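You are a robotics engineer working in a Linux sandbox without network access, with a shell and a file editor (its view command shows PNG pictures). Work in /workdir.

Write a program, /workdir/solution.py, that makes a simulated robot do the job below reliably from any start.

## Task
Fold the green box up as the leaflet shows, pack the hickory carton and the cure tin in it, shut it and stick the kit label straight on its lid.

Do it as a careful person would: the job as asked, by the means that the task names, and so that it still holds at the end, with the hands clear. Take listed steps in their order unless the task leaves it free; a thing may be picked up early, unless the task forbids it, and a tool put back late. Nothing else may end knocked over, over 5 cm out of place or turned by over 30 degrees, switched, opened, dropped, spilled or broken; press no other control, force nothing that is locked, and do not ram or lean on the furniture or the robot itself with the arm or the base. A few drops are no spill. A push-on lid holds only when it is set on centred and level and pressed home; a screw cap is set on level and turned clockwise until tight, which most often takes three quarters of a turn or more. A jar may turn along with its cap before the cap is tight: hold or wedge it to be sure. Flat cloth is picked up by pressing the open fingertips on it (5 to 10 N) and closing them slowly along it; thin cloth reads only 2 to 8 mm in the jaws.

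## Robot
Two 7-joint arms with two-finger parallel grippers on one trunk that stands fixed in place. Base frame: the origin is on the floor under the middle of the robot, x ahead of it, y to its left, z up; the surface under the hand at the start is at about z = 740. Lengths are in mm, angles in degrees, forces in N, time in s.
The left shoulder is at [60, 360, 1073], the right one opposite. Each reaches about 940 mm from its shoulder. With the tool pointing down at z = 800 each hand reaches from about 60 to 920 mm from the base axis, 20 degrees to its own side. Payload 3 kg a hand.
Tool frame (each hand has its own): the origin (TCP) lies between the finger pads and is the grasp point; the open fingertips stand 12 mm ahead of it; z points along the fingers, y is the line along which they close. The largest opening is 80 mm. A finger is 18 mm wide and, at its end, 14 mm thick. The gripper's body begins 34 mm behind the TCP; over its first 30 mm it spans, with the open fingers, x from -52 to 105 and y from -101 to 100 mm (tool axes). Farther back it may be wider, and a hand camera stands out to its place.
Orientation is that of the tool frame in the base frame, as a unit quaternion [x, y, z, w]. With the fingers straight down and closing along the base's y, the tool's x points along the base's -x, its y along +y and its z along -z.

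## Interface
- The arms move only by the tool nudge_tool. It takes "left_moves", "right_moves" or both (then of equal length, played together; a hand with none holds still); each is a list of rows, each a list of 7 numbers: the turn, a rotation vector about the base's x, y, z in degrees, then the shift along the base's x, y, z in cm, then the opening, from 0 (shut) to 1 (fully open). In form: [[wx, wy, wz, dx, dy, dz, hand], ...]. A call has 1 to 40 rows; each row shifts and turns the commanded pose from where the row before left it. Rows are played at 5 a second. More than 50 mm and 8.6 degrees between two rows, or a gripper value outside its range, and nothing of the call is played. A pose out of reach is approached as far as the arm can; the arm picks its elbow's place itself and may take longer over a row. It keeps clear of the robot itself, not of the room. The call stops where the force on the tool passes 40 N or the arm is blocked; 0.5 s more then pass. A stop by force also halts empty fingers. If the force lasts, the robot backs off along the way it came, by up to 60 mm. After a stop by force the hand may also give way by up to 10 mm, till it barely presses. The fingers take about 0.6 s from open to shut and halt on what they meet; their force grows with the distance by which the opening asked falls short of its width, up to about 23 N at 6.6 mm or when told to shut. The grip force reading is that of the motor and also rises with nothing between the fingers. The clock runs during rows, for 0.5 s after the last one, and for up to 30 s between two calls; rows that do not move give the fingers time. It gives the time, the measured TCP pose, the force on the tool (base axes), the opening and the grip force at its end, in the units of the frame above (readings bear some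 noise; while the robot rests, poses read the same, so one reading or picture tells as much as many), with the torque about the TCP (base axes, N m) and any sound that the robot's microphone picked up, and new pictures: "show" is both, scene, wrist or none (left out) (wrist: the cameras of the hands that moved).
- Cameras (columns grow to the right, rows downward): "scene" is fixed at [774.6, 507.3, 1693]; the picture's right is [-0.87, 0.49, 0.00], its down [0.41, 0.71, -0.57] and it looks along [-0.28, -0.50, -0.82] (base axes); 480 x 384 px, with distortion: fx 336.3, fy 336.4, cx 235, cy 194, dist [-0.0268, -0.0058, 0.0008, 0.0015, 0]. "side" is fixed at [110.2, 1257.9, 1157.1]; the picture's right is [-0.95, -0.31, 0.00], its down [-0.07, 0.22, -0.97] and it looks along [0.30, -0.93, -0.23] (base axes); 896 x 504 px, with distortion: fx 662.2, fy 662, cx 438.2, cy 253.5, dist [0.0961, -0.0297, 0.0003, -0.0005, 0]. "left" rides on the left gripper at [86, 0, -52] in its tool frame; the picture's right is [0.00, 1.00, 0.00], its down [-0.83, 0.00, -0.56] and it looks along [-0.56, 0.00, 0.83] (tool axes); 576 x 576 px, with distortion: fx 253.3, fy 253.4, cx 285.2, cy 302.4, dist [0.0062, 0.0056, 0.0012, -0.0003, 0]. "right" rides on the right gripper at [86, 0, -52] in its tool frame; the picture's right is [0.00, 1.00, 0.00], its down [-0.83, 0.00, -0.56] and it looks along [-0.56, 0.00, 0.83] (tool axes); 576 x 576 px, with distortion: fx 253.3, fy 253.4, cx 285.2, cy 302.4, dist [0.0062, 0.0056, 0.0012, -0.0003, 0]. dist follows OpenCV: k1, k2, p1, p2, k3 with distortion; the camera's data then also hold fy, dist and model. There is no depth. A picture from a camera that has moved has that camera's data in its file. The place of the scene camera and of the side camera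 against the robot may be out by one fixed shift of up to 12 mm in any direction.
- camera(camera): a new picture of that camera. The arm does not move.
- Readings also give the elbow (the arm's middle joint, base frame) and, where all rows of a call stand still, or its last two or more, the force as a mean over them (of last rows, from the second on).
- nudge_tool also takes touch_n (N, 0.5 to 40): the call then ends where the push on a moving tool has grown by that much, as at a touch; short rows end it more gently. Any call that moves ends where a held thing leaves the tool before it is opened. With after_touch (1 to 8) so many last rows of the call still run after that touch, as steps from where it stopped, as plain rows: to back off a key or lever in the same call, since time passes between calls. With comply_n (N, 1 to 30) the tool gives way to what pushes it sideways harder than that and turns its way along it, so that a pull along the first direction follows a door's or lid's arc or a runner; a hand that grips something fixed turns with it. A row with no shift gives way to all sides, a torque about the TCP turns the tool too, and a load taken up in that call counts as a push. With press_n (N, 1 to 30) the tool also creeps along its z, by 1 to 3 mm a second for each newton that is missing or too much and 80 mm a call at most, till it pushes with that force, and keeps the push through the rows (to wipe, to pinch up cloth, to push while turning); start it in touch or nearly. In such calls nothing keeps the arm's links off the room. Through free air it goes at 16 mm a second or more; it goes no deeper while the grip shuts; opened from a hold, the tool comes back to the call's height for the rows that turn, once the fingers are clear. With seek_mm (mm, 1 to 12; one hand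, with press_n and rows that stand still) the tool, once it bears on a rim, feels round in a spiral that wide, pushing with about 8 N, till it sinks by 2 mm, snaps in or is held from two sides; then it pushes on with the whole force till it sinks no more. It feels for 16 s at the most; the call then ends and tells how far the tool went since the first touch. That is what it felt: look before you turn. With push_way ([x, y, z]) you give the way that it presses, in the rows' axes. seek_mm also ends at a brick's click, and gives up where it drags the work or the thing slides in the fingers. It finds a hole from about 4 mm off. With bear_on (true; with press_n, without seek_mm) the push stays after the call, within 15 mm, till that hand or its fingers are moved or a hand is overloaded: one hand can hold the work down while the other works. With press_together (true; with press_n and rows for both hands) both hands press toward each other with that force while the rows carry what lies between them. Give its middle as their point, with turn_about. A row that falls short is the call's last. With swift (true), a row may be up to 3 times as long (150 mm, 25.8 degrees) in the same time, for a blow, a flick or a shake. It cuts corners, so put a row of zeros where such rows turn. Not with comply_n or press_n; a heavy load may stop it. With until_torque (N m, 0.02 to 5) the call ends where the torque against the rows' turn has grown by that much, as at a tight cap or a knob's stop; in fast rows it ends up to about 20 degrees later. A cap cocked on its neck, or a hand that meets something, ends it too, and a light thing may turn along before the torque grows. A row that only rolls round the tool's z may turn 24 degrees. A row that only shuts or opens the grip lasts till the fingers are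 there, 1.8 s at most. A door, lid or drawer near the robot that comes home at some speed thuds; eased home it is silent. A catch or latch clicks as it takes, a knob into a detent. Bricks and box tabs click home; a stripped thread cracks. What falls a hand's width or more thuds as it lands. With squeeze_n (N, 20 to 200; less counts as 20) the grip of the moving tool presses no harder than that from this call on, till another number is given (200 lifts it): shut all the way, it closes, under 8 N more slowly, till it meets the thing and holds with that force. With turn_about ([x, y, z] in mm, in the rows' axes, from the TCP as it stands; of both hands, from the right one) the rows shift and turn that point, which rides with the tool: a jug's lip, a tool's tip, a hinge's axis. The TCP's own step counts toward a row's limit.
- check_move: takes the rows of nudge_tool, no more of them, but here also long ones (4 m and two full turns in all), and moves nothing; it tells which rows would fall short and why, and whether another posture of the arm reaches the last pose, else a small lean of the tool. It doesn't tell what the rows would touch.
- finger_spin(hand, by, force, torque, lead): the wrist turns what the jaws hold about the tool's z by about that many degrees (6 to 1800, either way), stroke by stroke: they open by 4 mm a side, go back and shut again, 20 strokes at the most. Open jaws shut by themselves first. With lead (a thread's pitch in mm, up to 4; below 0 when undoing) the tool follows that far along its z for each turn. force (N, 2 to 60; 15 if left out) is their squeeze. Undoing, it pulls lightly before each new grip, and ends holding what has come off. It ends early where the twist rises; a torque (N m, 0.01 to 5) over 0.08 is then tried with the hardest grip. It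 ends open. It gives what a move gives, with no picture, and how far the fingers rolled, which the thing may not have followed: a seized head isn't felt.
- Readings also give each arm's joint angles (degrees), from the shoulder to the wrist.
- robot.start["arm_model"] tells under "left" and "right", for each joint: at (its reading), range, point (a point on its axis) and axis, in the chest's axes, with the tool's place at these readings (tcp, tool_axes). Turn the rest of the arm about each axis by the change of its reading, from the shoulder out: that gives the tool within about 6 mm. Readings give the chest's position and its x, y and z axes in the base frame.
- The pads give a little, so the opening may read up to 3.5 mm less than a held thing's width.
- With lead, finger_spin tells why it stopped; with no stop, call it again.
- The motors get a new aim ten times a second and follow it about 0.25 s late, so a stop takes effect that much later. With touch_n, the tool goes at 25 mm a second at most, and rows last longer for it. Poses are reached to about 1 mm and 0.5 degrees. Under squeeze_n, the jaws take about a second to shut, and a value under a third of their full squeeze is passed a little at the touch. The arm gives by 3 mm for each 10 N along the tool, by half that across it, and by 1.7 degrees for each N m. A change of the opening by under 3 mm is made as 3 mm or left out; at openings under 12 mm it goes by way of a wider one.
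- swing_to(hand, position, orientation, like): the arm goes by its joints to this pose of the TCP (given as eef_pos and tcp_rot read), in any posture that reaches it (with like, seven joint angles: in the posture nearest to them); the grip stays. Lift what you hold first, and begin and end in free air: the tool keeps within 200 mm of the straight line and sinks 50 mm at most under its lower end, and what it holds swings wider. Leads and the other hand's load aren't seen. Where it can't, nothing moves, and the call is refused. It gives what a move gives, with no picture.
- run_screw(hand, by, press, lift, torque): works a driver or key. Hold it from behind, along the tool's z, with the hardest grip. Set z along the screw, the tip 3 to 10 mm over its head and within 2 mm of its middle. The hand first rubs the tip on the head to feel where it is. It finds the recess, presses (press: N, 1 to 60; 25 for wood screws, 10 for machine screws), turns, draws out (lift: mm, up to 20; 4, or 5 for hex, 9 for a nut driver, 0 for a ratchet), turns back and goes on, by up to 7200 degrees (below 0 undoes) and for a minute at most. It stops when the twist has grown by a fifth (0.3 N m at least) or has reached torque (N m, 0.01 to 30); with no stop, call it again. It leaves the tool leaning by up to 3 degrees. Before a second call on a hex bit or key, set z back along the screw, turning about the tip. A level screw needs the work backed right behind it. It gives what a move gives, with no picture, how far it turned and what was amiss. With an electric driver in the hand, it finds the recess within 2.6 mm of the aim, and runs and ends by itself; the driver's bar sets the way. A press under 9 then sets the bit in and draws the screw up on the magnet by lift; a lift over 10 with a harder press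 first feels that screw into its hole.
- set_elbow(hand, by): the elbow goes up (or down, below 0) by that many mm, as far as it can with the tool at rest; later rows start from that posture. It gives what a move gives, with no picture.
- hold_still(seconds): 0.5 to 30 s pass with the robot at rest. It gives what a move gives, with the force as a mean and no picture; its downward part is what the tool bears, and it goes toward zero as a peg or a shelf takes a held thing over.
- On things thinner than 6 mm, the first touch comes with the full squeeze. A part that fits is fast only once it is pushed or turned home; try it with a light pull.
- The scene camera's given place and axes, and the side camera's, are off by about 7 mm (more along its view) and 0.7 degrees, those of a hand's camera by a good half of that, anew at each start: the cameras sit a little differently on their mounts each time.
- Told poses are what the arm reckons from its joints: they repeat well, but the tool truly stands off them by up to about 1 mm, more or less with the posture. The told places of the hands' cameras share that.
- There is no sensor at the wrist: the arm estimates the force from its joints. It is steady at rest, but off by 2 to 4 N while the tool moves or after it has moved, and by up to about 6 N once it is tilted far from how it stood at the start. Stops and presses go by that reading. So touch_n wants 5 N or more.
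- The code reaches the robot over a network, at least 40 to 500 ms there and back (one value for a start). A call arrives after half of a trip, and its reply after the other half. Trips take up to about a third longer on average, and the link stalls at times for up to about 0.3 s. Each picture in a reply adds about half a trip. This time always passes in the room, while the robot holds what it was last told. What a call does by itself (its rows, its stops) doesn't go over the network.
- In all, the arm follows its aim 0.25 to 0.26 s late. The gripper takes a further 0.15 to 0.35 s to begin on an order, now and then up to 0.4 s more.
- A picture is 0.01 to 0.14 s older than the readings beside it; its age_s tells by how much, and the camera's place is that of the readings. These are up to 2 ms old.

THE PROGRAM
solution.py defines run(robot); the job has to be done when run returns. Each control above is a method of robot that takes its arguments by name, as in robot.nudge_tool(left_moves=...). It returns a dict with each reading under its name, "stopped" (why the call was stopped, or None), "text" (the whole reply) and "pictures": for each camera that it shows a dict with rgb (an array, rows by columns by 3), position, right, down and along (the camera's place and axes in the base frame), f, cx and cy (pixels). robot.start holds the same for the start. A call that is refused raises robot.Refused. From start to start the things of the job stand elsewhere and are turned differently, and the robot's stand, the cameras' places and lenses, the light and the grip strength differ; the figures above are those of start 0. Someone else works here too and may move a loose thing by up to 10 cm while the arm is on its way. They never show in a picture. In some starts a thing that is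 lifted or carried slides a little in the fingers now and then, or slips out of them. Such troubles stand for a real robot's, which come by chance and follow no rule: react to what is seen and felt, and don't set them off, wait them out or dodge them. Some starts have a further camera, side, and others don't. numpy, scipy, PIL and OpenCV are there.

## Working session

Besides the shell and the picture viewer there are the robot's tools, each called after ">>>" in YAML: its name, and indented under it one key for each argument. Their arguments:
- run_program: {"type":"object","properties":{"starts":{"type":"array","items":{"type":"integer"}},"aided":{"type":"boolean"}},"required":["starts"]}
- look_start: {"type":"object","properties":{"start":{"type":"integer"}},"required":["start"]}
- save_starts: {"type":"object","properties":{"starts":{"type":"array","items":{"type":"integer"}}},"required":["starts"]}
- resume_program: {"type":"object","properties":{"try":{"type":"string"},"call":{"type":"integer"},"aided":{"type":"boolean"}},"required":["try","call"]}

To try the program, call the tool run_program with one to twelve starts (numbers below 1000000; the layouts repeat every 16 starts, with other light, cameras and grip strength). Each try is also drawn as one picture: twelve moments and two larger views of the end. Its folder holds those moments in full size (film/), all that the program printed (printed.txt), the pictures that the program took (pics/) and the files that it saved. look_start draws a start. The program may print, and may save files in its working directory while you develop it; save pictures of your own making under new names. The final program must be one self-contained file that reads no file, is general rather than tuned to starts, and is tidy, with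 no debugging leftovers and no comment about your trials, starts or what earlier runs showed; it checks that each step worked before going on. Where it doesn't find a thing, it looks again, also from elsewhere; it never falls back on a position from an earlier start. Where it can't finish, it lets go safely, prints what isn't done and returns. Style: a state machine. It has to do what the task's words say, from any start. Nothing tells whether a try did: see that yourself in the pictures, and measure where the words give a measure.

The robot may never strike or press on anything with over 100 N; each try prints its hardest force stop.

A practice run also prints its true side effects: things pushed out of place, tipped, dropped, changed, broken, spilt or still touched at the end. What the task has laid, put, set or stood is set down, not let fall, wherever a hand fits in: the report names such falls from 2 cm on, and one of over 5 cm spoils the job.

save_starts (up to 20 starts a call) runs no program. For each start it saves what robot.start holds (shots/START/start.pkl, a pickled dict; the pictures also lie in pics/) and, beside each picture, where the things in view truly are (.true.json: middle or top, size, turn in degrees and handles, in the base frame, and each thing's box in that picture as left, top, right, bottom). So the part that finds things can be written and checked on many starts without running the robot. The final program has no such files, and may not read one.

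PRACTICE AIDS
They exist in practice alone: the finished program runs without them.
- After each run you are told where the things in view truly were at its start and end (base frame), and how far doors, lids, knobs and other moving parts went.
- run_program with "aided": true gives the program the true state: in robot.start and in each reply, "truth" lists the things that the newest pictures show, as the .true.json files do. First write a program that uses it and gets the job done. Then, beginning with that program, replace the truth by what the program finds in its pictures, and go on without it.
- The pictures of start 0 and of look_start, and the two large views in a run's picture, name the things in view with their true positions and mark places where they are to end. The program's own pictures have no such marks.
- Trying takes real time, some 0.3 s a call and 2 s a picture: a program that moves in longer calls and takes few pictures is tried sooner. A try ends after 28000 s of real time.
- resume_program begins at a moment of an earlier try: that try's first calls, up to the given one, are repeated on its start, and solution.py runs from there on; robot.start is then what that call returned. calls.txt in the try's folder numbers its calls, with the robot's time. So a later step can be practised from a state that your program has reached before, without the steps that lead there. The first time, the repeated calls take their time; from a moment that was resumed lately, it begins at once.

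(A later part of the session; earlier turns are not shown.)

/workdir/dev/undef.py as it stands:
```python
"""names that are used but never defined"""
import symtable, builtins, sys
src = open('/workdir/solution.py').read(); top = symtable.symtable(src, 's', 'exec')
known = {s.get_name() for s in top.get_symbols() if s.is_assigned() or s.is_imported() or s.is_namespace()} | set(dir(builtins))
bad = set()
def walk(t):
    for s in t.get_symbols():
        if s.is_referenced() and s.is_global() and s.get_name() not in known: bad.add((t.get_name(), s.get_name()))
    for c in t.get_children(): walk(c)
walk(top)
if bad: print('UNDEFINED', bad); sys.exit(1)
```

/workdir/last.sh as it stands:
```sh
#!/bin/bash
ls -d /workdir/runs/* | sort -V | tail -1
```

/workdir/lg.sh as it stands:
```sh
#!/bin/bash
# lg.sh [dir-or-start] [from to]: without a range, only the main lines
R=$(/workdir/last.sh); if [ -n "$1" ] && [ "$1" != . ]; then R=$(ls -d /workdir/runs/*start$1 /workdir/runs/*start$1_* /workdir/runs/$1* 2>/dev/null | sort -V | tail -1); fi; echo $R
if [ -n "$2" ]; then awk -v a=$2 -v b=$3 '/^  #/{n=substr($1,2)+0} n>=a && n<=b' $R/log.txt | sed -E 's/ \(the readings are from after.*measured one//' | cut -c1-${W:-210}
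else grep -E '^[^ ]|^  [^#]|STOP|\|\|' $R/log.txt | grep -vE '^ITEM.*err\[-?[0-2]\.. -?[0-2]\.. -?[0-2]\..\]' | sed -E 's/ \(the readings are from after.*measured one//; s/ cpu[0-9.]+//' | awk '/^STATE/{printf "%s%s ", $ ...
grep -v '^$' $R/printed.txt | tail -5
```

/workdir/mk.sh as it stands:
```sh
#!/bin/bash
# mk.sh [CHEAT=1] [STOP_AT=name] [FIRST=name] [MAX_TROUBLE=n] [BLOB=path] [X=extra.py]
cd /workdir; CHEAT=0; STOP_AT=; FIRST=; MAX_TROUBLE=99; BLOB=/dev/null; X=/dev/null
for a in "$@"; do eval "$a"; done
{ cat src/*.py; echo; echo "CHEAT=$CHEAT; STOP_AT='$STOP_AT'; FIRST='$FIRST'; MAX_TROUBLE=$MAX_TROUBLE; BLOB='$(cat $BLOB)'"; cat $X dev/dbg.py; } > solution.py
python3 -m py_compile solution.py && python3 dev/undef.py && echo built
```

```bash
cd /workdir; W=330 ./lg.sh . 307 340 | sed -E 's/## .*box\[/box[/'
```

```text
/workdir/runs/106_start13
  #307 face_label:1741 t=818 | r[0.4 -84.3 130.1] F[-1 2 2] g55.6 J[-9 1 9 112 21 68 -98][-23 16 32 143 30 0 -140] label[0.4 0.1 75.0] y0.4 t0
  #308 peel_label:1331 t=821 | r[0.3 -28.4 69.6] F[-0 0 2] g55.6 J[-9 1 9 112 21 68 -98][-8 30 19 131 24 -3 -134] label[0.4 0.1 75.0] y0.4 t0
  #309 peel_label:1332 t=825 | r[-0.1 -0.4 98.9] F[-1 -1 1] g55.6 J[-9 1 9 112 21 68 -99][-3 28 15 127 23 2 -131] label[0.8 9.9 92.0] y0.4 t0
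  #310 peel_label:1334 t=828 | r[0.1 -25.9 87.5] F[-2 2 3] g0.4 J[-9 1 9 112 21 68 -99][-8 27 19 132 23 -1 -133] label[0.8 9.9 92.0] y0.4 t0
  #311 peel_label:1335 t=830 | r[-0.4 -21.4 103.3] F[-1 1 2] g0.4 J[-9 1 9 112 21 68 -99][-5 25 17 131 26 1 -134] label[-0.1 12.6 100.0] y0.4 t25
  #312 peel_label:1336 t=832 | r[-0.2 -9.5 140.1] F[-1 1 1] g0.4 J[-9 1 9 112 21 68 -99][-1 20 12 130 23 6 -129] label[0.8 14.4 119.0] y-0.6 t52
  #313 peel_label:1337 t=835 | r[0.1 -0.8 220.3] F[-1 0 0] g0.4 label[0.8 -1.3 188.0] y-0.6 t90
  #314 lay_label:1358 t=841 | r[17.9 0.3 169.7] F[-1 1 2] g0.4 label[18.3 17.4 142.0] y0.4 t55
  #315 lay_label:1359 t=845 | l[18.8 131.1 130.0] F[1 3 1] g0.0 label[19.3 17.5 141.0] y0.4 t55
  #316 lay_label:1360 t=847 | r[18.4 1.6 140.0] F[-1 2 3] g0.4 label[19.3 21.5 113.0] y0.4 t51
  #317 lay_label:1361 t=852 | r[19.7 -27.2 86.1] F[-1 2 3] g0.4 label[20.4 6.5 85.0] y0.4 t14
  #318 press_on_lid:1342 t=854 | l[19.2 43.1 72.2] F[1 0 2] g0.0 label[20.4 6.5 85.0] y0.4 t14
  #319 press_on_lid:1343 t=856 | l[19.2 43.1 72.0] F[1 0 2] g0.0 TOUCH label[20.4 6.5 85.0] y0.4 t14
  #320 press_on_lid:1345 t=858 | l[19.3 43.3 71.9] F[-1 -3 9] g0.0 label[20.4 6.5 85.0] y0.4 t14
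  #321 lay_label:1363 t=860 | r[19.8 -27.3 86.3] F[-2 2 3] g20.4 label[20.4 3.5 80.0] y0.4 t15
  #322 lay_label:1364 t=864 | r[19.3 -75.4 87.3] F[-2 3 3] g20.4 label[20.4 1.5 66.0] y0.4 t0
  #323 lay_label:1365 t=868 | r[249.5 -40.6 249.7] F[-1 1 0] g20.4 label[20.4 1.5 66.0] y0.4 t1
  #324 lay_label:1366 t=869 | l[19.3 42.7 88.1] F[2 -1 -1] g0.0 label[20.4 1.5 66.0] y0.4 t2
  #325 press_on_lid:1342 t=871 | l[19.5 0.5 73.5] F[2 1 2] g0.0 label[20.4 1.5 66.0] y0.4 t2
  #326 press_on_lid:1343 t=872 | l[19.6 -0.1 66.8] F[1 1 3] g0.0 TOUCH label[20.4 1.5 66.0] y0.4 t2
  #327 press_on_lid:1345 t=874 | l[19.6 0.0 66.7] F[-1 -1 10] g0.0 label[20.4 1.5 66.0] y0.4 t2
  #328 press_on_lid:1347 t=876 | l[18.2 -0.3 80.6] F[0 1 -0] g0.0 label[20.4 1.5 66.0] y0.4 t2
  #329 press_on_lid:1342 t=877 | l[19.5 -38.2 73.9] F[2 1 1] g0.0 label[20.4 1.5 66.0] y0.4 t2
  #330 press_on_lid:1343 t=879 | l[19.1 -37.8 65.4] F[2 1 1] g0.0 TOUCH label[20.4 1.5 66.0] y0.4 t2
  #331 press_on_lid:1345 t=881 | l[19.2 -37.7 65.3] F[0 -1 8] g0.0 label[20.4 1.5 66.0] y0.4 t2
  #332 press_on_lid:1347 t=882 | l[19.1 -37.8 81.5] F[2 3 -0] g0.0 label[20.4 1.5 66.0] y0.4 t2
STATE finish #332 t=882
  #333 snap:1424 t=887 | l[-250.4 20.4 360.3] F[2 1 1] g79.6 | r[249.9 20.5 360.8] F[-2 -1 0] g80.0
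LOOK #333 q=0.91 [501 49 -90] cpu0.4 F=100(89) B=89 lid=84(92) tk=91 LT=86
  #334 swing_to (array([-29, 10, 28, 131, 26, 68, -102]), array([-15, 1, 14, 112, 21, 69, -98]))
  #335 swing_to (array([-10, 10, 28, 132, -2, 58, -70]), array([-1, 2, 11, 112, 21, 64, -89]))
FINISHED #335 t=893
```

```bash
cd /workdir; ./mk.sh MAX_TROUBLE=1
```

```text
built
```

>>> run_program:
  starts: [112,114,117,124]
  aided: true

```text
start 112: the program ran to its end; ended at 603 s after 246 calls; force stops 0; side effects: none; picture: runs/107_start112/film.png
truly, at the start (base frame, mm): green box middle [406.0, 74.0, 741.0], turned -97.0 degrees; hickory carton middle [616.0, 306.0, 750.0], turned -112.0 degrees; green box inside top [410.0, 73.0, 743.0], turned -97.0 degrees; cure tin middle [514.0, 433.0, 750.0], turned -70.0 degrees; kit label middle [393.0, -382.0, 815.0], turned -61.0 degrees; green box left inner wall middle [434.0, 284.0, 741.0], turned to 0.0 degrees (shut 90.0, open 0.0); green box left wall top middle [429.0, 249.0, 741.0], turned to 0.0 degrees (shut 90.0, open 0.0); green box left back ear middle [521.0, 195.0, 741.0], turned to 0.0 degrees (shut 90.0, open 0.0); green box left outer wall middle [424.0, 214.0, 741.0], turned to 0.0 degrees (shut 90.0, open 0.0); green box right lid wing middle [587.0, -72.0, 741.0], turned to 0.0 degrees (shut 90.0, open 0.0); green box left lid wing middle [618.0, 169.0, 741.0], turned to 0.0 degrees (shut 90.0, open 0.0); green box left front ear middle [327.0, 220.0, 741.0], turned to -0.0 degrees (shut 90.0, open 0.0); green box right back ear middle [486.0, -72.0, 741.0], turned to 0.0 degrees (shut 90.0, open 0.0); green box lid middle [601.0, 49.0, 741.0], turned to -0.0 degrees (shut 90.0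, open 0.0); green box right wall top middle [383.0, -101.0, 741.0], turned to 0.0 degrees (shut 90.0, open 0.0); green box right inner wall middle [379.0, -136.0, 741.0], turned to 0.0 degrees (shut 90.0, open 0.0)
truly, at the end (base frame, mm): green box middle [499.0, 121.0, 741.0], turned -90.0 degrees; hickory carton middle [724.0, 416.0, 750.0], turned -180.0 degrees; green box inside top [503.0, 121.0, 743.0], turned -90.0 degrees; cure tin middle [390.0, 514.0, 750.0], turned 46.0 degrees; kit label middle [393.0, -382.0, 815.0], turned -61.0 degrees; green box left lid wing middle [580.0, 242.0, 872.0], turned to 0.5 degrees (shut 90.0, open 0.0); green box tuck flap middle [593.0, 121.0, 963.0], turned to -0.5 degrees (shut 90.0, open 0.0); green box right lid wing middle [578.0, 0.0, 872.0], turned to 0.0 degrees (shut 90.0, open 0.0); green box left inner wall middle [501.0, 328.0, 768.0], turned to -0.4 degrees (shut 90.0, open 0.0); green box right wall top middle [498.0, 16.0, 807.0], turned to 83.0 degrees (shut 90.0, open 0.0); green box left front ear middle [463.0, 231.0, 772.0], turned to 81.2 degrees (shut 90.0, open 0.0); green box left wall top middle [500.0, 297.0, 751.0], turned to 23.2 degrees (shut 90.0, open 0.0); green box left back ear middle [540.0, 235.0, 774.0], turned to 71.9 degrees (shut 90.0, open 0.0); green box lid middle [579.0, 121.0, 871.0], turned to -6.1 degrees (shut 90.0, open 0.0); green box right front ear middle [462.0, 17.0, 772.0], turned to 89.6 degrees (shut 90.0, open 0.0); green box left outer wall middle [500.0, 262.0, 745.0], turned to 6.5 degrees (shut 90.0, open 0.0)
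truly, parts that move: green box left inner wall turns from 90 (shut) to 0 (open) degrees: 0 at the start, -1.5 to 4.8 on the way, -0.4 at the end; green box left wall top turns from 90 (shut) to 0 (open) degrees: 0 at the start, 0 to 33.4 on the way, 23.2 at the end; green box left back ear turns from 90 (shut) to 0 (open) degrees: 0 at the start, -1.3 to 142.3 on the way, 71.9 at the end; green box left outer wall turns from 90 (shut) to 0 (open) degrees: 0 at the start, 0 to 8.1 on the way, 6.5 at the end; green box right lid wing turns from 90 (shut) to 0 (open) degrees: 0 at the start, 0 to 0 on the way, 0 at the end; green box left lid wing turns from 90 (shut) to 0 (open) degrees: 0 at the start, 0 to 0.5 on the way, 0.5 at the end; green box left front ear turns from 90 (shut) to 0 (open) degrees: -0 at the start, -56.1 to 159.5 on the way, 81.2 at the end; green box right back ear turns from 90 (shut) to 0 (open) degrees: 0 at the start, -2.4 to 153.1 on the way, 89.6 at the end

start 114: the program ran to its end; ended at 168 s after 64 calls; force stops 1, the hardest at 40 N; side effects: ck box is still touched; picture: runs/107_start114/film.png
truly, at the start (base frame, mm): green box middle [398.0, 124.0, 741.0], turned -126.0 degrees; hickory carton middle [592.0, 423.0, 750.0], turned 120.0 degrees; green box inside top [401.0, 121.0, 743.0], turned -126.0 degrees; cure tin middle [334.0, 430.0, 750.0], turned -97.0 degrees; kit label middle [327.0, -272.0, 815.0], turned -113.0 degrees; green box tuck flap middle [631.0, -49.0, 741.0], turned to -0.0 degrees (shut 90.0, open 0.0); green box lid middle [556.0, 7.0, 741.0], turned to -0.0 degrees (shut 90.0, open 0.0); green box left lid wing middle [629.0, 104.0, 741.0], turned to 0.0 degrees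 (shut 90.0, open 0.0); green box right lid wing middle [485.0, -91.0, 741.0], turned to 0.0 degrees (shut 90.0, open 0.0); curing kit leaflet middle [860.0, 93.0, 873.0], turned -88.0 degrees; green box back wall middle [478.0, 65.0, 741.0], turned to -0.0 degrees (shut 90.0, open 0.0); crisp herb rasher middle [416.0, 760.0, 815.0], turned 0.0 degrees; crisp maple rasher middle [478.0, 760.0, 815.0], turned 0.0 degrees; crisp pepper rasher middle [354.0, 760.0, 815.0], turned 0.0 degrees; crisp chilli rasher middle [540.0, 760.0, 815.0], turned 0.0 degrees; green box left front ear middle [399.0, 290.0, 741.0], turned to -0.0 degrees (shut 90.0, open 0.0)
truly, at the end (base frame, mm): green box middle [415.0, 116.0, 742.0], turned -88.0 degrees; hickory carton middle [668.0, 445.0, 750.0], turned 90.0 degrees; green box inside top [419.0, 116.0, 743.0], turned -88.0 degrees; cure tin middle [336.0, 468.0, 750.0], turned 90.0 degrees; kit label middle [327.0, -272.0, 815.0], turned -113.0 degrees; green box front wall middle [318.0, 112.0, 751.0], turned to 17.0 degrees (shut 90.0, open 0.0); green box back wall middle [514.0, 119.0, 741.0], turned to -0.0 degrees (shut 90.0, open 0.0); green box right front ear middle [323.0, -22.0, 751.0], turned to 0.0 degrees (shut 90.0, open 0.0); green box left outer wall middle [411.0, 256.0, 742.0], turned to 0.0 degrees (shut 90.0, open 0.0); green box left back ear middle [509.0, 254.0, 742.0], turned to 0.0 degrees (shut 90.0, open 0.0); green box left wall top middle [410.0, 292.0, 742.0], turned to -0.0 degrees (shut 90.0, open 0.0); green box left front ear middle [315.0, 247.0, 751.0], turned to -0.0 degrees (shut 90.0, open 0.0); green box lid middle [612.0, 122.0, 742.0], turned to 0.0 degrees (shut 90.0, open 0.0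); green box right outer wall middle [420.0, -25.0, 742.0], turned to 0.0 degrees (shut 90.0, open 0.0); green box left inner wall middle [408.0, 328.0, 742.0], turned to -0.0 degrees (shut 90.0, open 0.0); green box left lid wing middle [609.0, 243.0, 742.0], turned to 0.0 degrees (shut 90.0, open 0.0)
truly, parts that move: green box tuck flap turns from 90 (shut) to 0 (open) degrees: -0 at the start, -0 to -0 on the way, -0 at the end; green box lid turns from 90 (shut) to 0 (open) degrees: -0 at the start, -0 to -0 on the way, 0 at the end; green box left lid wing turns from 90 (shut) to 0 (open) degrees: 0 at the start, 0 to 0 on the way, 0 at the end; green box right lid wing turns from 90 (shut) to 0 (open) degrees: 0 at the start, 0 to 0 on the way, 0 at the end; green box back wall turns from 90 (shut) to 0 (open) degrees: -0 at the start, -0 to -0 on the way, -0 at the end; green box left front ear turns from 90 (shut) to 0 (open) degrees: -0 at the start, -0 to -0 on the way, -0 at the end; green box left outer wall turns from 90 (shut) to 0 (open) degrees: 0 at the start, 0 to 0.3 on the way, 0 at the end; green box right back ear turns from 90 (shut) to 0 (open) degrees: 0 at the start, 0 to 0 on the way, 0 at the end

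start 117: the program ran to its end; ended at 564 s after 199 calls; force stops 0; side effects: none; picture: runs/107_start117/film.png
truly, at the start (base frame, mm): green box middle [469.0, 20.0, 741.0], turned -125.0 degrees; hickory carton middle [438.0, 367.0, 750.0], turned -105.0 degrees; green box inside top [472.0, 18.0, 743.0], turned -125.0 degrees; cure tin middle [692.0, 287.0, 750.0], turned -97.0 degrees; kit label middle [367.0, -332.0, 815.0], turned -78.0 degrees; green box right lid wing middle [562.0, -193.0, 741.0], turned to 0.0 degrees (shut 90.0, open 0.0); green box lid middle [630.0, -92.0, 741.0], turned to -0.0 degrees (shut 90.0, open 0.0); green box right back ear middle [472.0, -146.0, 741.0], turned to 0.0 degrees (shut 90.0, open 0.0); green box back wall middle [550.0, -37.0, 741.0], turned to -0.0 degrees (shut 90.0, open 0.0); green box tuck flap middle [707.0, -146.0, 741.0], turned to -0.0 degrees (shut 90.0, open 0.0); green box left inner wall middle [591.0, 194.0, 741.0], turned to 0.0 degrees (shut 90.0, open 0.0); green box left front ear middle [466.0, 187.0, 741.0], turned to -0.0 degrees (shut 90.0, open 0.0); green box right outer wall middle [388.0, -95.0, 741.0], turned to 0.0 degrees (shut 90.0, open 0.0); green box left wall top middle [570.0, 165.0, 741.0], turned to 0.0 degrees (shut 90.0, open 0.0); green box left lid wing middle [701.0, 6.0, 741.0], turned to 0.0 degrees (shut 90.0, open 0.0); green box right wall top middle [368.0, -125.0, 741.0], turned to 0.0 degrees (shut 90.0, open 0.0)
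truly, at the end (base frame, mm): green box middle [502.0, 119.0, 741.0], turned -90.0 degrees; hickory carton middle [366.0, 481.0, 750.0], turned 91.0 degrees; green box inside top [506.0, 119.0, 743.0], turned -90.0 degrees; cure tin middle [696.0, 432.0, 750.0], turned 90.0 degrees; kit label middle [367.0, -332.0, 815.0], turned -78.0 degrees; crisp pepper rasher middle [404.0, 710.0, 815.0], turned 0.0 degrees; crisp herb rasher middle [466.0, 710.0, 815.0], turned 0.0 degrees; baking rack middle [497.0, 710.0, 798.0], turned 0.0 degrees; green box right lid wing middle [577.0, -3.0, 872.0], turned to 0.0 degrees (shut 90.0, open 0.0); green box left front ear middle [466.0, 224.0, 773.0], turned to 89.6 degrees (shut 90.0, open 0.0); crisp maple rasher middle [528.0, 710.0, 815.0], turned 0.0 degrees; green box left wall top middle [503.0, 224.0, 807.0], turned to 90.1 degrees (shut 90.0, open 0.0); green box left outer wall middle [503.0, 228.0, 774.0], turned to 89.6 degrees (shut 90.0, open 0.0); green box tuck flap middle [590.0, 118.0, 964.0], turned to -1.0 degrees (shut 90.0, open 0.0); green box left inner wall middle [503.0, 220.0, 774.0], turned to 89.2 degrees (shut 90.0, open 0.0); green box left back ear middle [540.0, 224.0, 773.0], turned to 89.6 degrees (shut 90.0, open 0.0)
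truly, parts that move: green box right lid wing turns from 90 (shut) to 0 (open) degrees: 0 at the start, 0 to 0 on the way, 0 at the end; green box lid turns from 90 (shut) to 0 (open) degrees: -0 at the start, -12.3 to 26.5 on the way, -6.5 at the end; green box right back ear turns from 90 (shut) to 0 (open) degrees: 0 at the start, -3.2 to 139.1 on the way, 89.6 at the end; green box back wall turns from 90 (shut) to 0 (open) degrees: -0 at the start, -0 to 89.3 on the way, 89.3 at the end; green box tuck flap turns from 90 (shut) to 0 (open) degrees: -0 at the start, -1.1 to 6.9 on the way, -1 at the end; green box left inner wall turns from 90 (shut) to 0 (open) degrees: 0 at the start, 0 to 108 on the way, 89.2 at the end; green box left front ear turns from 90 (shut) to 0 (open) degrees: -0 at the start, -56.8 to 161.9 on the way, 89.6 at the end; green box right outer wall turns from 90 (shut) to 0 (open) degrees: 0 at the start, 0 to 90.4 on the way, 89.6 at the end

start 124: the program ran to its end; ended at 139 s after 44 calls; force stops 1, the hardest at 40 N; side effects: none; picture: runs/107_start124/film.png
truly, at the start (base frame, mm): green box middle [722.0, 80.0, 742.0], turned 70.0 degrees; hickory carton middle [671.0, 468.0, 750.0], turned 157.0 degrees; green box inside top [719.0, 82.0, 743.0], turned 70.0 degrees; cure tin middle [503.0, 339.0, 750.0], turned 119.0 degrees; kit label middle [699.0, -276.0, 815.0], turned -54.0 degrees; green box left back ear middle [584.0, -13.0, 742.0], turned to -0.0 degrees (shut 90.0, open 0.0); green box left lid wing middle [495.0, 34.0, 742.0], turned to -0.0 degrees (shut 90.0, open 0.0); green box left inner wall middle [650.0, -119.0, 742.0], turned to -0.0 degrees (shut 90.0, open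 0.0); green box left wall top middle [662.0, -86.0, 742.0], turned to -0.0 degrees (shut 90.0, open 0.0); green box tuck flap middle [450.0, 179.0, 742.0], turned to 0.0 degrees (shut 90.0, open 0.0); green box left outer wall middle [674.0, -52.0, 742.0], turned to 0.0 degrees (shut 90.0, open 0.0); green box right lid wing middle [578.0, 262.0, 742.0], turned to -0.0 degrees (shut 90.0, open 0.0); green box lid middle [538.0, 147.0, 742.0], turned to -0.0 degrees (shut 90.0, open 0.0); green box back wall middle [629.0, 114.0, 742.0], turned to -0.0 degrees (shut 90.0, open 0.0); green box right back ear middle [677.0, 240.0, 742.0], turned to -0.0 degrees (shut 90.0, open 0.0); label feeder middle [720.0, -261.0, 777.0], turned -54.0 degrees
truly, at the end (base frame, mm): green box middle [572.0, 126.0, 742.0], turned -88.0 degrees; hickory carton middle [767.0, 445.0, 750.0], turned 179.0 degrees; green box inside top [576.0, 126.0, 743.0], turned -88.0 degrees; cure tin middle [512.0, 524.0, 750.0], turned -180.0 degrees; kit label middle [699.0, -276.0, 815.0], turned -54.0 degrees; label feeder middle [720.0, -261.0, 777.0], turned -54.0 degrees; green box left back ear middle [666.0, 264.0, 745.0], turned to 6.9 degrees (shut 90.0, open 0.0); green box right inner wall middle [578.0, -86.0, 742.0], turned to -0.0 degrees (shut 90.0, open 0.0); green box right back ear middle [673.0, -6.0, 742.0], turned to 0.2 degrees (shut 90.0, open 0.0); green box left inner wall middle [566.0, 338.0, 742.0], turned to 0.0 degrees (shut 90.0, open 0.0); green box left lid wing middle [767.0, 253.0, 742.0], turned to 0.0 degrees (shut 90.0, open 0.0); green box right wall top middle [577.0, -50.0, 742.0], turned to -0.0 degrees (shut 90.0, open 0.0); green box left wall top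 middle [567.0, 303.0, 742.0], turned to -0.0 degrees (shut 90.0, open 0.0); green box right lid wing middle [773.0, 10.0, 742.0], turned to 0.0 degrees (shut 90.0, open 0.0); green box left outer wall middle [568.0, 267.0, 742.0], turned to -0.0 degrees (shut 90.0, open 0.0); green box right outer wall middle [576.0, -15.0, 742.0], turned to 0.1 degrees (shut 90.0, open 0.0)
truly, parts that move: green box left back ear turns from 90 (shut) to 0 (open) degrees: -0 at the start, -0 to 6.9 on the way, 6.9 at the end; green box left lid wing turns from 90 (shut) to 0 (open) degrees: -0 at the start, -0 to -0 on the way, 0 at the end; green box left inner wall turns from 90 (shut) to 0 (open) degrees: -0 at the start, -0 to -0 on the way, 0 at the end; green box left wall top turns from 90 (shut) to 0 (open) degrees: -0 at the start, -0 to -0 on the way, -0 at the end; green box tuck flap turns from 90 (shut) to 0 (open) degrees: 0 at the start, 0 to 0 on the way, 0 at the end; green box left outer wall turns from 90 (shut) to 0 (open) degrees: 0 at the start, 0 to 0 on the way, -0 at the end; green box right lid wing turns from 90 (shut) to 0 (open) degrees: -0 at the start, -0 to -0 on the way, 0 at the end; green box lid turns from 90 (shut) to 0 (open) degrees: -0 at the start, -0 to -0 on the way, 0 at the end
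```

```bash
cd /workdir; for k in 112 114 117 124; do W=250 ./lg.sh $k | head -n -5; done
```

```text
/workdir/runs/107_start112
survey#0 clear_table#4 clear_table#15 clear_table#26 place_blank#26 LOOK #27 q=0.98 [406 75 -97] err[-0.2 1.1 -0.4]
place_blank#33 LOOK #34 q=0.99 [451 117 -91] err[-0.0 0.7 0.1]
raise_front#36 raise_front#59 LOOK #60 q=0.93 [460 114 -88] err[-0.9 1.0 -0.0] F=86 Lfe=-26 Rfe=-24
raise_back#62 raise_back#81 LOOK #82 q=0.78 [456 114 -87] err[-0.9 0.9 -0.2] F=86 B=66 lid=9 Lfe=-26 Rfe=-25
fold_ears#84 fold_ears#97 LOOK #98 q=0.83 [500 119 -90] err[-0.5 1.3 -0.1] F=86 B=50 lid=9 Lfe=87(81) Lbe=75(72) Rfe=-25
fold_ears#113 LOOK #114 q=0.86 [501 206 -90] err[-1.1 1.2 0.4] F=87 B=49 lid=9 Lfe=86(81) Lbe=75(72) Rfe=85(82) Rbe=81(78)
roll_right#116 roll_right#126 LOOK #127 q=0.80 [501 207 -90] err[-0.8 1.3 0.5] F=86 B=51 lid=9 Lfe=86(81) Lbe=75(72) RO=40 Rfe=86(82) Rbe=81(78)
  #139 play:1210 t=343 | r[106.1 -27.8 28.5] F[0 -0 1] g13.2 STOP: stopped in row 9 (right hand): the held thing left the tool; the commanded pose is now the measured one ## F=85 B=85 lid=17 RT=69 RI=109 box[0 -1] y-0
  #140 play:1210 t=344 | r[105.6 -28.2 28.7] F[1 4 2] g9.2 STOP: stopped in row 4 (right hand): the held thing left the tool; the commanded pose is now the measured one ## F=85 B=85 lid=17 RT=73 RI=108 box[0 -1] y-0
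  #143 seat_side_wall:1222 t=349 | r[103.3 -27.2 22.3] F[-1 -1 15] g14.4 || heard: click, click ## F=88 B=86 lid=15 RT=82 RI=97 box[0 -1] y1
roll_right#147 LOOK #148 q=0.68 [499 208 -89] err[-0.7 1.6 -0.2] F=88 B=87 lid=-7 LI=-3 Lfe=86(81) Lbe=76(71) RT=90(83) RI=90(96)
roll_left#150 roll_left#163 LOOK #164 q=0.67 [501 119 -90] err[-0.7 0.7 -0.1] F=90 B=90 lid=-11(-7) LO=16 LT=-1(18) Lfe=86 Lbe=76(72) RT=90(83) RI=90(96)
roll_left#176 LOOK #177 q=0.66 [501 121 -90] err[-0.1 -0.1 0.2] F=90 B=90 lid=-11(-6) LO=21 LT=-4(21) LI=-4(-1) Lfe=85 Lbe=76(72) RT=90(83) RI=90(96)
roll_left#189 LOOK #190 q=0.67 [502 123 -90] err[-0.4 0.1 -0.1] F=90 B=90 lid=-10(-6) LO=22 LT=-5(22) LI=-5(-0) Lfe=85 Lbe=76(72) RT=90(83) RI=90(96)
roll_left#202 LOOK #203 q=0.68 [503 126 -91] err[0.5 -0.2 -0.5] F=90 B=90 lid=-10(-6) LO=26 LT=-9(22) LI=-9(-0) Lfe=85 Lbe=76(72) RT=90(83) RI=90(96)
/workdir/runs/107_start114
survey#0 clear_table#4 clear_table#15   #22 clear_table:1529 t=63 | l[668.4 444.2 44.8] F[1 -2 1] g45.1 STOP: stopped in row 5 (left hand): the held thing left the tool; the commanded pose is now the measured one ##  box[398 124] y-126
TROUBLE clear_table stopped in row 5 (left hand): the held thing left the tool; the commanded pose is now the measured one
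clear_table: stopped in row 5 (left hand): the held thing left the tool; the commanded pose is now the measured one
clear_table#23 clear_table#34 place_blank#34 LOOK #35 q=0.99 [398 125 -127] err[-0.2 0.5 -0.6]
place_blank#41 LOOK #42 q=0.97 [402 115 -91] err[-1.0 0.4 -0.6]
/workdir/runs/107_start117
survey#0 clear_table#4 clear_table#15 clear_table#26 place_blank#26 LOOK #27 q=0.99 [469 20 -125] err[-0.1 0.3 -0.1]
place_blank#33 LOOK #34 q=0.99 [448 116 -89] err[-0.3 0.3 -0.4]
raise_front#36 raise_front#60 LOOK #61 q=0.92 [456 114 -87] err[-0.6 0.1 0.3] F=88 Lfe=-26 Rfe=-26
raise_back#63 raise_back#85 LOOK #86 q=0.76 [455 120 -89] err[-0.8 -0.2 -0.3] F=88 B=67 lid=9 Lfe=-27 Rfe=-26
fold_ears#88 fold_ears#101 LOOK #102 q=0.84 [501 120 -90] err[0.1 0.3 -0.3] F=88 B=54 lid=9 Lfe=88(83) Lbe=77(73) Rfe=-26
  #112 fold_back_ear:1140 t=312 | r[39.5 65.1 82.5] F[1 1 1] g69.4 STOP: stopped in row 25 (left hand): the arm was blocked (arm near the other arm); the commanded pose is now the measured one J[-5 13 20 157 31 9 -106][31 44 18 107 19 -3 21] ## F=90 
TROUBLE fold_ears stopped in row 25 (left hand): the arm was blocked (arm near the other arm); the commanded pose is now the measured one
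fold_ears: stopped in row 25 (left hand): the arm was blocked (arm near the other arm); the commanded pose is now the measured one
fold_ears#114 LOOK #115 q=0.82 [499 206 -90] err[-0.0 0.5 -0.0] F=88 B=54 lid=10 Lfe=88(83) Lbe=77(73) Rfe=-26 Rbe=80(75)
fold_ears#124 LOOK #125 q=0.83 [498 206 -90] err[0.4 0.0 0.0] F=89 B=54 lid=10 Lfe=88(83) Lbe=77(73) Rfe=81 Rbe=80(75)
roll_right#127 roll_right#137 LOOK #138 q=0.77 [498 205 -90] err[0.2 -0.2 -0.2] F=89 B=55 lid=10 Lfe=89(83) Lbe=77(73) RO=42 Rfe=81(85) Rbe=80(75)
  #150 play:1210 t=428 | r[104.7 -27.7 29.7] F[-3 1 1] g13.8 STOP: stopped in row 9 (right hand): the held thing left the tool; the commanded pose is now the measured one ## F=86 B=86 lid=16 RT=70 RI=108 box[-1 -1] y0
  #151 play:1210 t=430 | r[104.9 -27.9 28.1] F[-2 -1 2] g9.6 STOP: stopped in row 4 (right hand): the held thing left the tool; the commanded pose is now the measured one ## F=86 B=86 lid=16 RT=78 RI=103 box[-0 -1] y0
  #152 seat_side_wall:1220 t=432 | r[104.0 -27.6 22.2] F[5 -6 21] g10.6 || heard: click, click ## F=88 B=86 lid=15 RT=85 RI=95 box[-0 -1] y0
roll_right#158 LOOK #159 q=0.66 [497 206 -90] err[0.0 -0.0 -0.3] F=88 B=86 lid=-6 LI=-3(-0) Lfe=89(83) Lbe=78(73)
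roll_left#161 roll_left#174 LOOK #175 q=0.60 [501 120 -90] err[0.4 -0.5 -0.4] F=90 B=90 lid=-11(-7) LO=43 Lbe=78(83)
  #185 play:1210 t=522 | l[-105.2 -27.1 29.8] F[1 0 1] g13.4 STOP: stopped in row 9 (left hand): the held thing left the tool; the commanded pose is now the measured one J[32 20 -12 146 -11 18 30][27 31 18 128 -8 16 -40] ## F=90 LT=70 LI=108 box[1 1]
  #186 play:1210 t=524 | l[-105.2 -27.7 29.0] F[2 -1 2] g9.6 STOP: stopped in row 4 (left hand): the held thing left the tool; the commanded pose is now the measured one J[19 19 -0 148 1 13 17][27 31 19 128 -8 16 -40] ## F=90 LT=78 LI=103 box[-0 1] y
  #187 seat_side_wall:1220 t=526 | l[-105.2 -27.1 21.5] F[1 -4 22] g9.6 J[19 21 -1 148 0 11 18][27 31 19 128 -8 16 -40] || heard: click, click ## F=90 box[-0 1] y0
roll_left#192 LOOK #193 q=0.63 [502 119 -91] err[0.2 -0.2 -0.5] F=90 B=90 lid=-8
pack#195 ITEM hickory carton (array([272, 551, -90]), 52) err[-94.0 69.8 -1.0]
ITEM hickory carton (array([367, 478, -87]), 21) err[1.0 -3.0 2.0]
/workdir/runs/107_start124
survey#0 clear_table#4 clear_table#15 clear_table#26 place_blank#26 LOOK #27 q=0.99 [722 80 70] err[-0.1 0.2 0.0]
place_blank#33 LOOK #34 q=0.99 [591 68 -9] err[-0.6 -0.5 0.0]
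  #39 place_blank:1553 t=118 | l[640.0 305.2 1.6] F[0 -1 -0] g0.0 | r[473.5 -64.1 0.4] F[-2 -2 -2] g3.2 STOP: stopped in row 39 (right hand): the force on the tool passed its limit at 40 N J[-129 -52 135 113 59 41 -31][42 31 -5 133 8 18 90] ##  box[5
TROUBLE place_blank stopped in row 39 (right hand): the force on the tool passed its limit at 40 N
place_blank: stopped in row 39 (right hand): the force on the tool passed its limit at 40 N
place_blank#41 LOOK #42 q=0.17 [682 72 36] err[110.3 -54.5 123.5] lid=-12 tk=31 Lbe=-0(7) RO=-6(0)
LOOK #43 q=0.18 [681 71 35] err[109.4 -55.4 122.8] lid=-14 tk=45 Lbe=-0(7)
```

```bash
cd /workdir; sed -i 's/^grep -v .* tail -5$/grep -v "^$" $R\/printed.txt | grep -vE "^(STATE|LOOK|  #|END|TROUBLE|RESULT|FINISHED|ITEM)" | tail -5/' lg.sh; W=300 ./lg.sh 112 150 165; W=300 ./lg.sh 114 16 24;  W=300 ./lg.sh 114 44 70
```

```text
/workdir/runs/107_start112
  #150 swing_to (array([2, 10, 28, 122, 20, 54, -70]), array([8, 11, 18, 103, 17, 60, -72]))
STATE roll_left #150 t=368
  #151 pinch_front_wall:1025 t=372 | r[59.8 -67.3 41.7] F[2 1 3] g55.6 ## F=88 B=87 lid=-7 Lfe=81 Lbe=71 RT=83 RI=96 box[2 1] y0
  #152 pinch:1002 t=374 | r[60.0 -67.0 41.9] F[2 1 3] g2.8 ## F=89 B=87 lid=-7 Lfe=81 Lbe=71 RT=83 RI=96 box[2 1] y-1
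  #153 carry_box:1033 t=375 | r[59.8 -66.4 46.0] F[0 2 0] g2.8 ## F=89 B=87 lid=-7 Lfe=81 Lbe=71 RT=83 RI=96 box[2 -0] y0 tilt1
  #154 carry_box:1035 t=377 | r[60.0 -67.1 46.3] F[1 2 -1] g2.8 J[-30 6 14 106 18 76 -112][24 30 21 129 -12 16 -37] ## F=89 B=87 lid=-7 Lfe=81 Lbe=71 RT=83 RI=96 box[2 -1] y0 tilt1
  #155 carry_box:1036 t=378 | r[59.9 -67.2 42.4] F[1 3 2] g2.8 J[-30 6 14 106 18 76 -112][24 31 21 129 -12 15 -37] ## F=90 B=87 lid=-7 Lfe=81 Lbe=71 RT=83 RI=96 box[1 -0] y0
  #156 raise_side_flap:1165 t=382 | l[-244.7 -35.2 40.2] F[0 3 0] g80.0 ## F=90 B=87 Lfe=81 RT=83 RI=96 box[1 -0] y0
  #157 raise_side_flap:1167 t=384 | r[60.0 -38.4 92.2] F[3 2 -0] g2.8 ## F=91 B=88 Lfe=81 RT=83 RI=96 box[2 6] y0 tilt23
  #158 raise_side_flap:1168 t=385 | l[-195.3 -35.8 39.5] F[1 2 0] g80.0 ## F=91 Lfe=81 Lbe=71 RT=83 RI=96 box[2 7] y0 tilt23
  #159 raise_side_flap:1169 t=387 | r[60.7 -66.3 42.4] F[0 3 2] g2.8 J[-26 20 20 145 61 38 -63][23 31 22 129 -12 16 -36] ## F=91 LO=8 LT=4 LI=4 Lfe=81 Lbe=71 RT=83 RI=96 box[3 1] y0
  #160 raise_side_flap:1170 t=388 | r[60.2 -65.8 42.3] F[1 2 8] g2.8 J[-26 20 20 145 61 38 -63][23 31 22 128 -13 16 -36] ## F=90 LO=8 LT=4 LI=4 Lfe=81 Lbe=71 RT=83 RI=96 box[2 1] y0
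  #161 raise_side_flap:1171 t=391 | l[-61.3 -5.0 129.4] F[-1 1 -1] g80.0 ## F=89 B=87 lid=-7 Lfe=81 Lbe=72 RT=83 RI=96 box[2 3] y-1
  #162 raise_side_flap:1172 t=394 | l[-195.1 -22.8 169.5] F[2 1 -1] g80.0 ## F=90 B=87 LT=18 Lfe=81 RT=83 RI=96 box[2 2] y0
  #163 unpinch:1010 t=397 | r[218.4 -101.3 127.9] F[1 3 1] g44.8 ## LO=5 LT=18 Lfe=81 Lbe=72 RT=83 RI=96 box[2 2] y0
STATE roll_left #163 t=397
  #164 snap:1424 t=401 | l[-249.4 20.1 360.1] F[2 1 -2] g80.0 | r[250.7 19.3 359.8] F[1 3 2] g80.0 ## lid=-7 LT=18 Lbe=72 RT=83 RI=96 box[2 2] y0
LOOK #164 q=0.67 [501 119 -90] cpu0.4 err[-0.7 0.7 -0.1] F=90 B=90 lid=-11(-7) LO=16 LT=-1(18) Lfe=86 Lbe=76(72) RT=90(83) RI=90(96)
  #165 swing_to (array([-38, 10, 28, 130, 23, 71, -109]), array([-15, 2, 8, 111, 21, 71, -105]))
/workdir/runs/107_start114
  #16 snap:1424 t=50 | l[572.6 422.5 189.8] F[1 -1 4] g79.7 ##  box[398 124] y-126
ITEM hickory carton (array([594, 425, -60]), 21) err[1.5 2.2 0.0]
  #17 snap:1424 t=54 | l[592.9 425.5 81.3] F[2 -2 1] g79.7 ##  box[398 124] y-126
ITEM hickory carton (array([593, 422, -60]), 21) err[0.8 -0.5 0.0]
  #18 pick:1775 t=55 | l[593.8 425.3 28.9] F[2 -1 2] g79.7 ##  box[398 124] y-126
  #19 pick:1776 t=57 | l[593.0 425.7 10.3] F[1 -1 2] g79.7 ##  box[398 124] y-126
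  #20 pick:1778 t=59 | l[593.2 425.7 10.4] F[1 -2 2] g50.9 ##  box[398 124] y-126
  #21 pick:1782 t=61 | l[593.1 424.7 45.1] F[0 -2 -0] g50.9 ##  box[398 124] y-126
  #22 clear_table:1529 t=63 | l[668.4 444.2 44.8] F[1 -2 1] g45.1 STOP: stopped in row 5 (left hand): the held thing left the tool; the commanded pose is now the measured one ##  box[398 124] y-126
TROUBLE clear_table stopped in row 5 (left hand): the held thing left the tool; the commanded pose is now the measured one
clear_table: stopped in row 5 (left hand): the held thing left the tool; the commanded pose is now the measured one
  #23 let_go:1415 t=67 | l[668.5 436.7 290.9] F[0 -1 -0] g69.1 ##  box[398 124] y-126
STATE clear_table #23 t=67
  #24 snap:1424 t=71 | l[573.3 423.7 189.1] F[1 -3 3] g79.9 ##  box[398 124] y-126
ITEM hickory carton (array([659, 439, -84]), 21) err[2.8 -0.8 0.0]
/workdir/runs/107_start114
  #44 swing_to (array([-4, 10, 28, 141, 23, 57, -77]), array([11, 5, 6, 109, 22, 62, -83]))
STATE raise_front #44 t=124
  #45 fold_front_wall:1078 t=129 | l[-69.3 99.1 128.9] F[2 -2 1] g79.9 | r[29.9 -90.4 110.6] F[1 -1 3] g0.0 ##  box[0 1] y1
  #46 prise_front_wall:1045 t=130 | r[12.0 -75.4 7.9] F[1 -1 2] g0.0 ##  box[0 1] y1
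  #47 prise_front_wall:1046 t=132 | r[12.2 -75.3 3.6] F[0 -2 3] g0.0 ##  box[0 1] y1
  #48 prise_front_wall:1047 t=133 | r[12.4 -74.9 2.8] F[3 -3 7] g0.0 ##  box[0 1] y1
  #49 prise_front_wall:1049 t=135 | r[2.4 -152.5 6.0] F[1 1 0] g0.0 ##  box[0 1] y1
  #50 hold_down:995 t=137 | l[-39.6 32.8 14.1] F[0 -0 3] g79.9 ##  box[0 1] y1
  #51 hold_down:996 t=139 | l[-39.4 32.9 8.8] F[0 -0 4] g79.9 TOUCH ##  box[0 1] y1
  #52 hold_down:998 t=141 | l[-39.3 33.0 8.4] F[-3 -7 27] g79.7 ##  box[0 1] y1
  #53 prise_front_wall:1053 t=142 | r[2.3 -152.1 -0.1] F[1 1 3] g0.0 ##  box[0 1] y1
  #54 prise_front_wall:1056 t=144 | r[1.9 -140.6 -0.2] F[2 -4 3] g0.0 ##  box[0 1] y1
  #55 prise_front_wall:1056 t=145 | r[2.2 -138.4 -0.2] F[2 -4 3] g0.0 ##  box[0 1] y1
  #56 prise_front_wall:1056 t=147 | r[1.7 -136.7 -0.4] F[2 -5 3] g0.0 ##  box[0 1] y1
  #57 prise_front_wall:1056 t=148 | r[1.7 -136.5 -0.4] F[0 -7 3] g0.0 ##  box[0 1] y1
  #58 prise_front_wall:1062 t=153 | r[1.7 -116.1 43.8] F[0 -2 -1] g0.0 ##  box[1 2] y1
  #59 prise_front_wall:1066 t=155 | r[2.1 -151.7 7.4] F[0 1 2] g0.0 ##  box[1 2] y1
  #60 prise_front_wall:1053 t=156 | r[1.3 -143.8 0.2] F[2 -2 1] g0.0 ##  box[1 2] y1
  #61 prise_front_wall:1056 t=158 | r[1.7 -134.3 0.1] F[2 -9 1] g0.0 ##  box[1 2] y1
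  #62 prise_front_wall:1062 t=163 | r[1.3 -116.3 43.5] F[1 -9 -1] g0.0 ## F=41 box[1 3] y1
  #63 fold_front_wall:1082 t=166 | r[54.1 -133.7 7.8] F[-1 -7 4] g0.0 J[-5 40 28 119 -4 62 25][38 28 20 138 -34 17 90] ## F=14 box[1 4] y1
  #64 fold_front_wall:1087 t=168 | r[56.9 -122.2 17.9] F[1 -1 -0] g0.0 STOP: stopped in row 5 (left hand): the force on the tool passed its limit at 40 N ## F=17 box[0 13] y3
TROUBLE raise_front stopped in row 5 (left hand): the force on the tool passed its limit at 40 N
END
RESULT kit label[384 -101 75] y-25 t0; cure tin[-356 -67 10] y-2 t0; hickory carton[-321 264 10] y-2 t0; F=17 B=-0 lid=0 tk=-0 LO=0 LT=-0 LI=-0 Lfe=-0 Lbe=0 Lw=0 RO=0 RT=-0 RI=0 Rfe=0 Rbe=0 Rw=0
FINISHED #64 t=168
```

```bash
cd /workdir; W=330 ./lg.sh 117 195 200; W=330 ./lg.sh 124 26 44
```

```text
/workdir/runs/107_start117
  #195 swing_to (array([-8, 10, 28, 127, 26, 60, -83]), array([1, 5, 16, 109, 20, 62, -82]))
STATE pack #195 t=548
  #196 snap:1424 t=552 | l[399.8 481.2 190.7] F[-1 -1 0] g80.0 J[-24 -20 5 162 3 39 -22][1 5 16 109 20 62 -82] ##  box[502 119] y-90
ITEM hickory carton (array([367, 481, -89]), 21) err[1.0 -0.2 0.0]
  #197 snap:1424 t=556 | l[367.0 480.4 80.9] F[-1 -1 1] g80.0 J[-22 -2 -3 168 -34 13 -81][1 5 16 109 20 62 -82] ##  box[502 119] y-90
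ITEM hickory carton (array([272, 551, -90]), 52) err[-94.0 69.8 -1.0]
  #198 snap:1424 t=561 | l[272.2 550.8 111.9] F[-1 -1 0] g80.0 J[-95 -56 85 173 80 49 -176][1 5 16 109 20 62 -82] ## lid=-6 box[502 119] y-90
ITEM hickory carton (array([367, 478, -87]), 21) err[1.0 -3.0 2.0]
  #199 snap:1424 t=564 | l[366.6 477.6 81.3] F[-0 -1 -0] g80.0 J[-91 -58 98 162 83 50 -155][1 5 16 109 20 62 -82] ##  box[502 119] y-90
ITEM hickory carton (array([274, 547, -90]), 52) err[-92.5 65.8 -1.0]
TROUBLE pack the hickory carton does not keep still
END
RESULT kit label[451 -135 75] y12 t0; cure tin[-313 194 10] y0 t0; hickory carton[-362 -136 10] y1 t0; lid=-6 tk=-1 Lw=1 Rw=0
FINISHED #199 t=564
/workdir/runs/107_start124
  #26 snap:1424 t=62 | l[491.9 524.1 190.4] F[-0 -0 -0] g79.8 ##  box[722 80] y70
ITEM cure tin (array([513, 523, 0]), 21) err[0.8 -0.8 0.0]
STATE clear_table #26 t=62
STATE place_blank #26 t=62
  #27 snap:1424 t=66 | l[-250.0 19.7 359.8] F[0 -1 0] g79.8 | r[250.1 20.0 359.9] F[0 -0 -1] g80.0 ##  box[20 122] y160
LOOK #27 q=0.99 [722 80 70] cpu0.3 err[-0.1 0.2 0.0]
  #28 swing_to (array([-34, 10, 28, 111, 22, 71, -104]), array([-30, 2, 24, 111, 20, 70, -103]))
  #29 swing_to (array([-13, 10, 28, 110, 22, 62, -84]), array([-12, 4, 27, 110, 19, 62, -83]))
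  #30 place_blank:1551 t=76 | l[506.1 285.8 13.5] F[-2 -1 0] g0.0 | r[740.4 -132.1 13.8] F[-1 -1 -2] g0.0 J[-16 26 19 142 -33 15 34][18 54 0 82 0 44 78] ##  box[722 80] y70
  #31 place_blank:1552 t=79 | l[509.2 278.9 2.3] F[-1 1 -1] g0.0 | r[737.5 -123.6 1.3] F[1 -2 -2] g0.0 J[-14 28 18 141 -34 15 35][19 55 0 82 0 43 79] ##  box[722 80] y70
  #32 place_blank:1553 t=88 | l[762.6 302.9 1.2] F[-2 1 -1] g0.0 | r[397.9 18.8 1.0] F[-1 -2 -1] g0.0 J[-12 56 21 84 -25 44 18][54 30 -4 133 8 17 102] ##  box[592 68] y-9
  #33 place_blank:1555 t=90 | l[769.5 304.9 150.5] F[1 -1 1] g0.0 | r[391.7 13.4 150.5] F[-2 -1 -1] g0.0 ##  box[592 68] y-9
STATE place_blank #33 t=90
  #34 snap:1424 t=96 | l[-250.0 20.6 360.1] F[-1 -0 0] g80.0 | r[249.5 20.8 360.1] F[1 0 -1] g79.8 ##  box[52 41] y81
LOOK #34 q=0.99 [591 68 -9] cpu0.3 err[-0.6 -0.5 0.0]
  #35 swing_to (array([-38, 10, 28, 120, 26, 72, -110]), array([-46, 2, 39, 111, 19, 71, -104]))
  #36 swing_to (array([-9, 10, 28, 119, 20, 59, -80]), array([2, 5, 16, 109, 20, 61, -81]))
  #37 place_blank:1551 t=106 | l[420.3 184.9 14.2] F[-1 -1 0] g0.0 | r[767.9 -52.0 16.5] F[-1 -0 -0] g0.0 J[-98 -30 137 147 65 22 -20][28 66 -7 60 7 54 81] ##  box[592 68] y-9
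  #38 place_blank:1552 t=109 | l[426.0 178.4 0.9] F[-1 0 -1] g0.0 | r[761.8 -46.0 0.1] F[-1 -5 2] g0.0 J[-100 -33 139 145 68 23 -22][28 67 -7 59 7 54 82] ##  box[592 68] y-9
  #39 place_blank:1553 t=118 | l[640.0 305.2 1.6] F[0 -1 -0] g0.0 | r[473.5 -64.1 0.4] F[-2 -2 -2] g3.2 STOP: stopped in row 39 (right hand): the force on the tool passed its limit at 40 N J[-129 -52 135 113 59 41 -31][42 31 -5 133 8 18 90] ##  box[565 121] y-88
TROUBLE place_blank stopped in row 39 (right hand): the force on the tool passed its limit at 40 N
place_blank: stopped in row 39 (right hand): the force on the tool passed its limit at 40 N
  #40 let_go:1415 t=122 | l[639.7 305.6 291.1] F[-1 -1 -1] g24.1 J[-104 -27 102 112 30 65 -15][42 31 -5 132 8 18 90] ## Lbe=7 box[566 120] y-89
  #41 let_go:1415 t=127 | r[474.2 -63.8 290.6] F[-0 -2 -3] g24.1 ## Lbe=7 box[572 126] y-88
STATE place_blank #41 t=127
  #42 snap:1424 t=133 | l[-249.6 19.8 360.2] F[0 -1 -0] g79.8 | r[250.3 20.4 360.2] F[1 -1 -2] g80.0 ## Lbe=7 box[1 31] y2
LOOK #42 q=0.17 [682 72 36] cpu0.9 err[110.3 -54.5 123.5] lid=-12 tk=31 Lbe=-0(7) RO=-6(0)
  #43 snap:1424 t=136 | l[-249.4 -69.9 359.8] F[1 -0 0] g79.8 | r[250.4 -69.7 359.9] F[1 -2 -1] g80.0 ## Lbe=7 box[-6 -15] y2
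LOOK #43 q=0.18 [681 71 35] cpu0.9 err[109.4 -55.4 122.8] lid=-14 tk=45 Lbe=-0(7)
  #44 snap:1424 t=139 | l[-249.8 110.8 359.4] F[1 -1 -1] g79.8 | r[249.6 110.3 359.6] F[0 -1 -1] g80.0 ## Lbe=7 box[-6 -15] y2
LOOK #44 q=0.16 [678 72 36] cpu0.9 err[105.6 -54.4 123.6] lid=-15 tk=41 LO=-5(-0) Lbe=-0(7) Rw=-3(0)
TROUBLE place_blank the box does not look as it should
END
RESULT kit label[406 113 75] y34 t0; cure tin[-400 -46 10] y88 t0; hickory carton[-312 206 10] y87 t0; F=0 B=0 lid=0 tk=0 LO=-0 LT=-0 LI=0 Lfe=0 Lbe=7 Lw=0 RO=0 RT=-0 RI=-0 Rfe=0 Rbe=0 Rw=0
FINISHED #44 t=139
```

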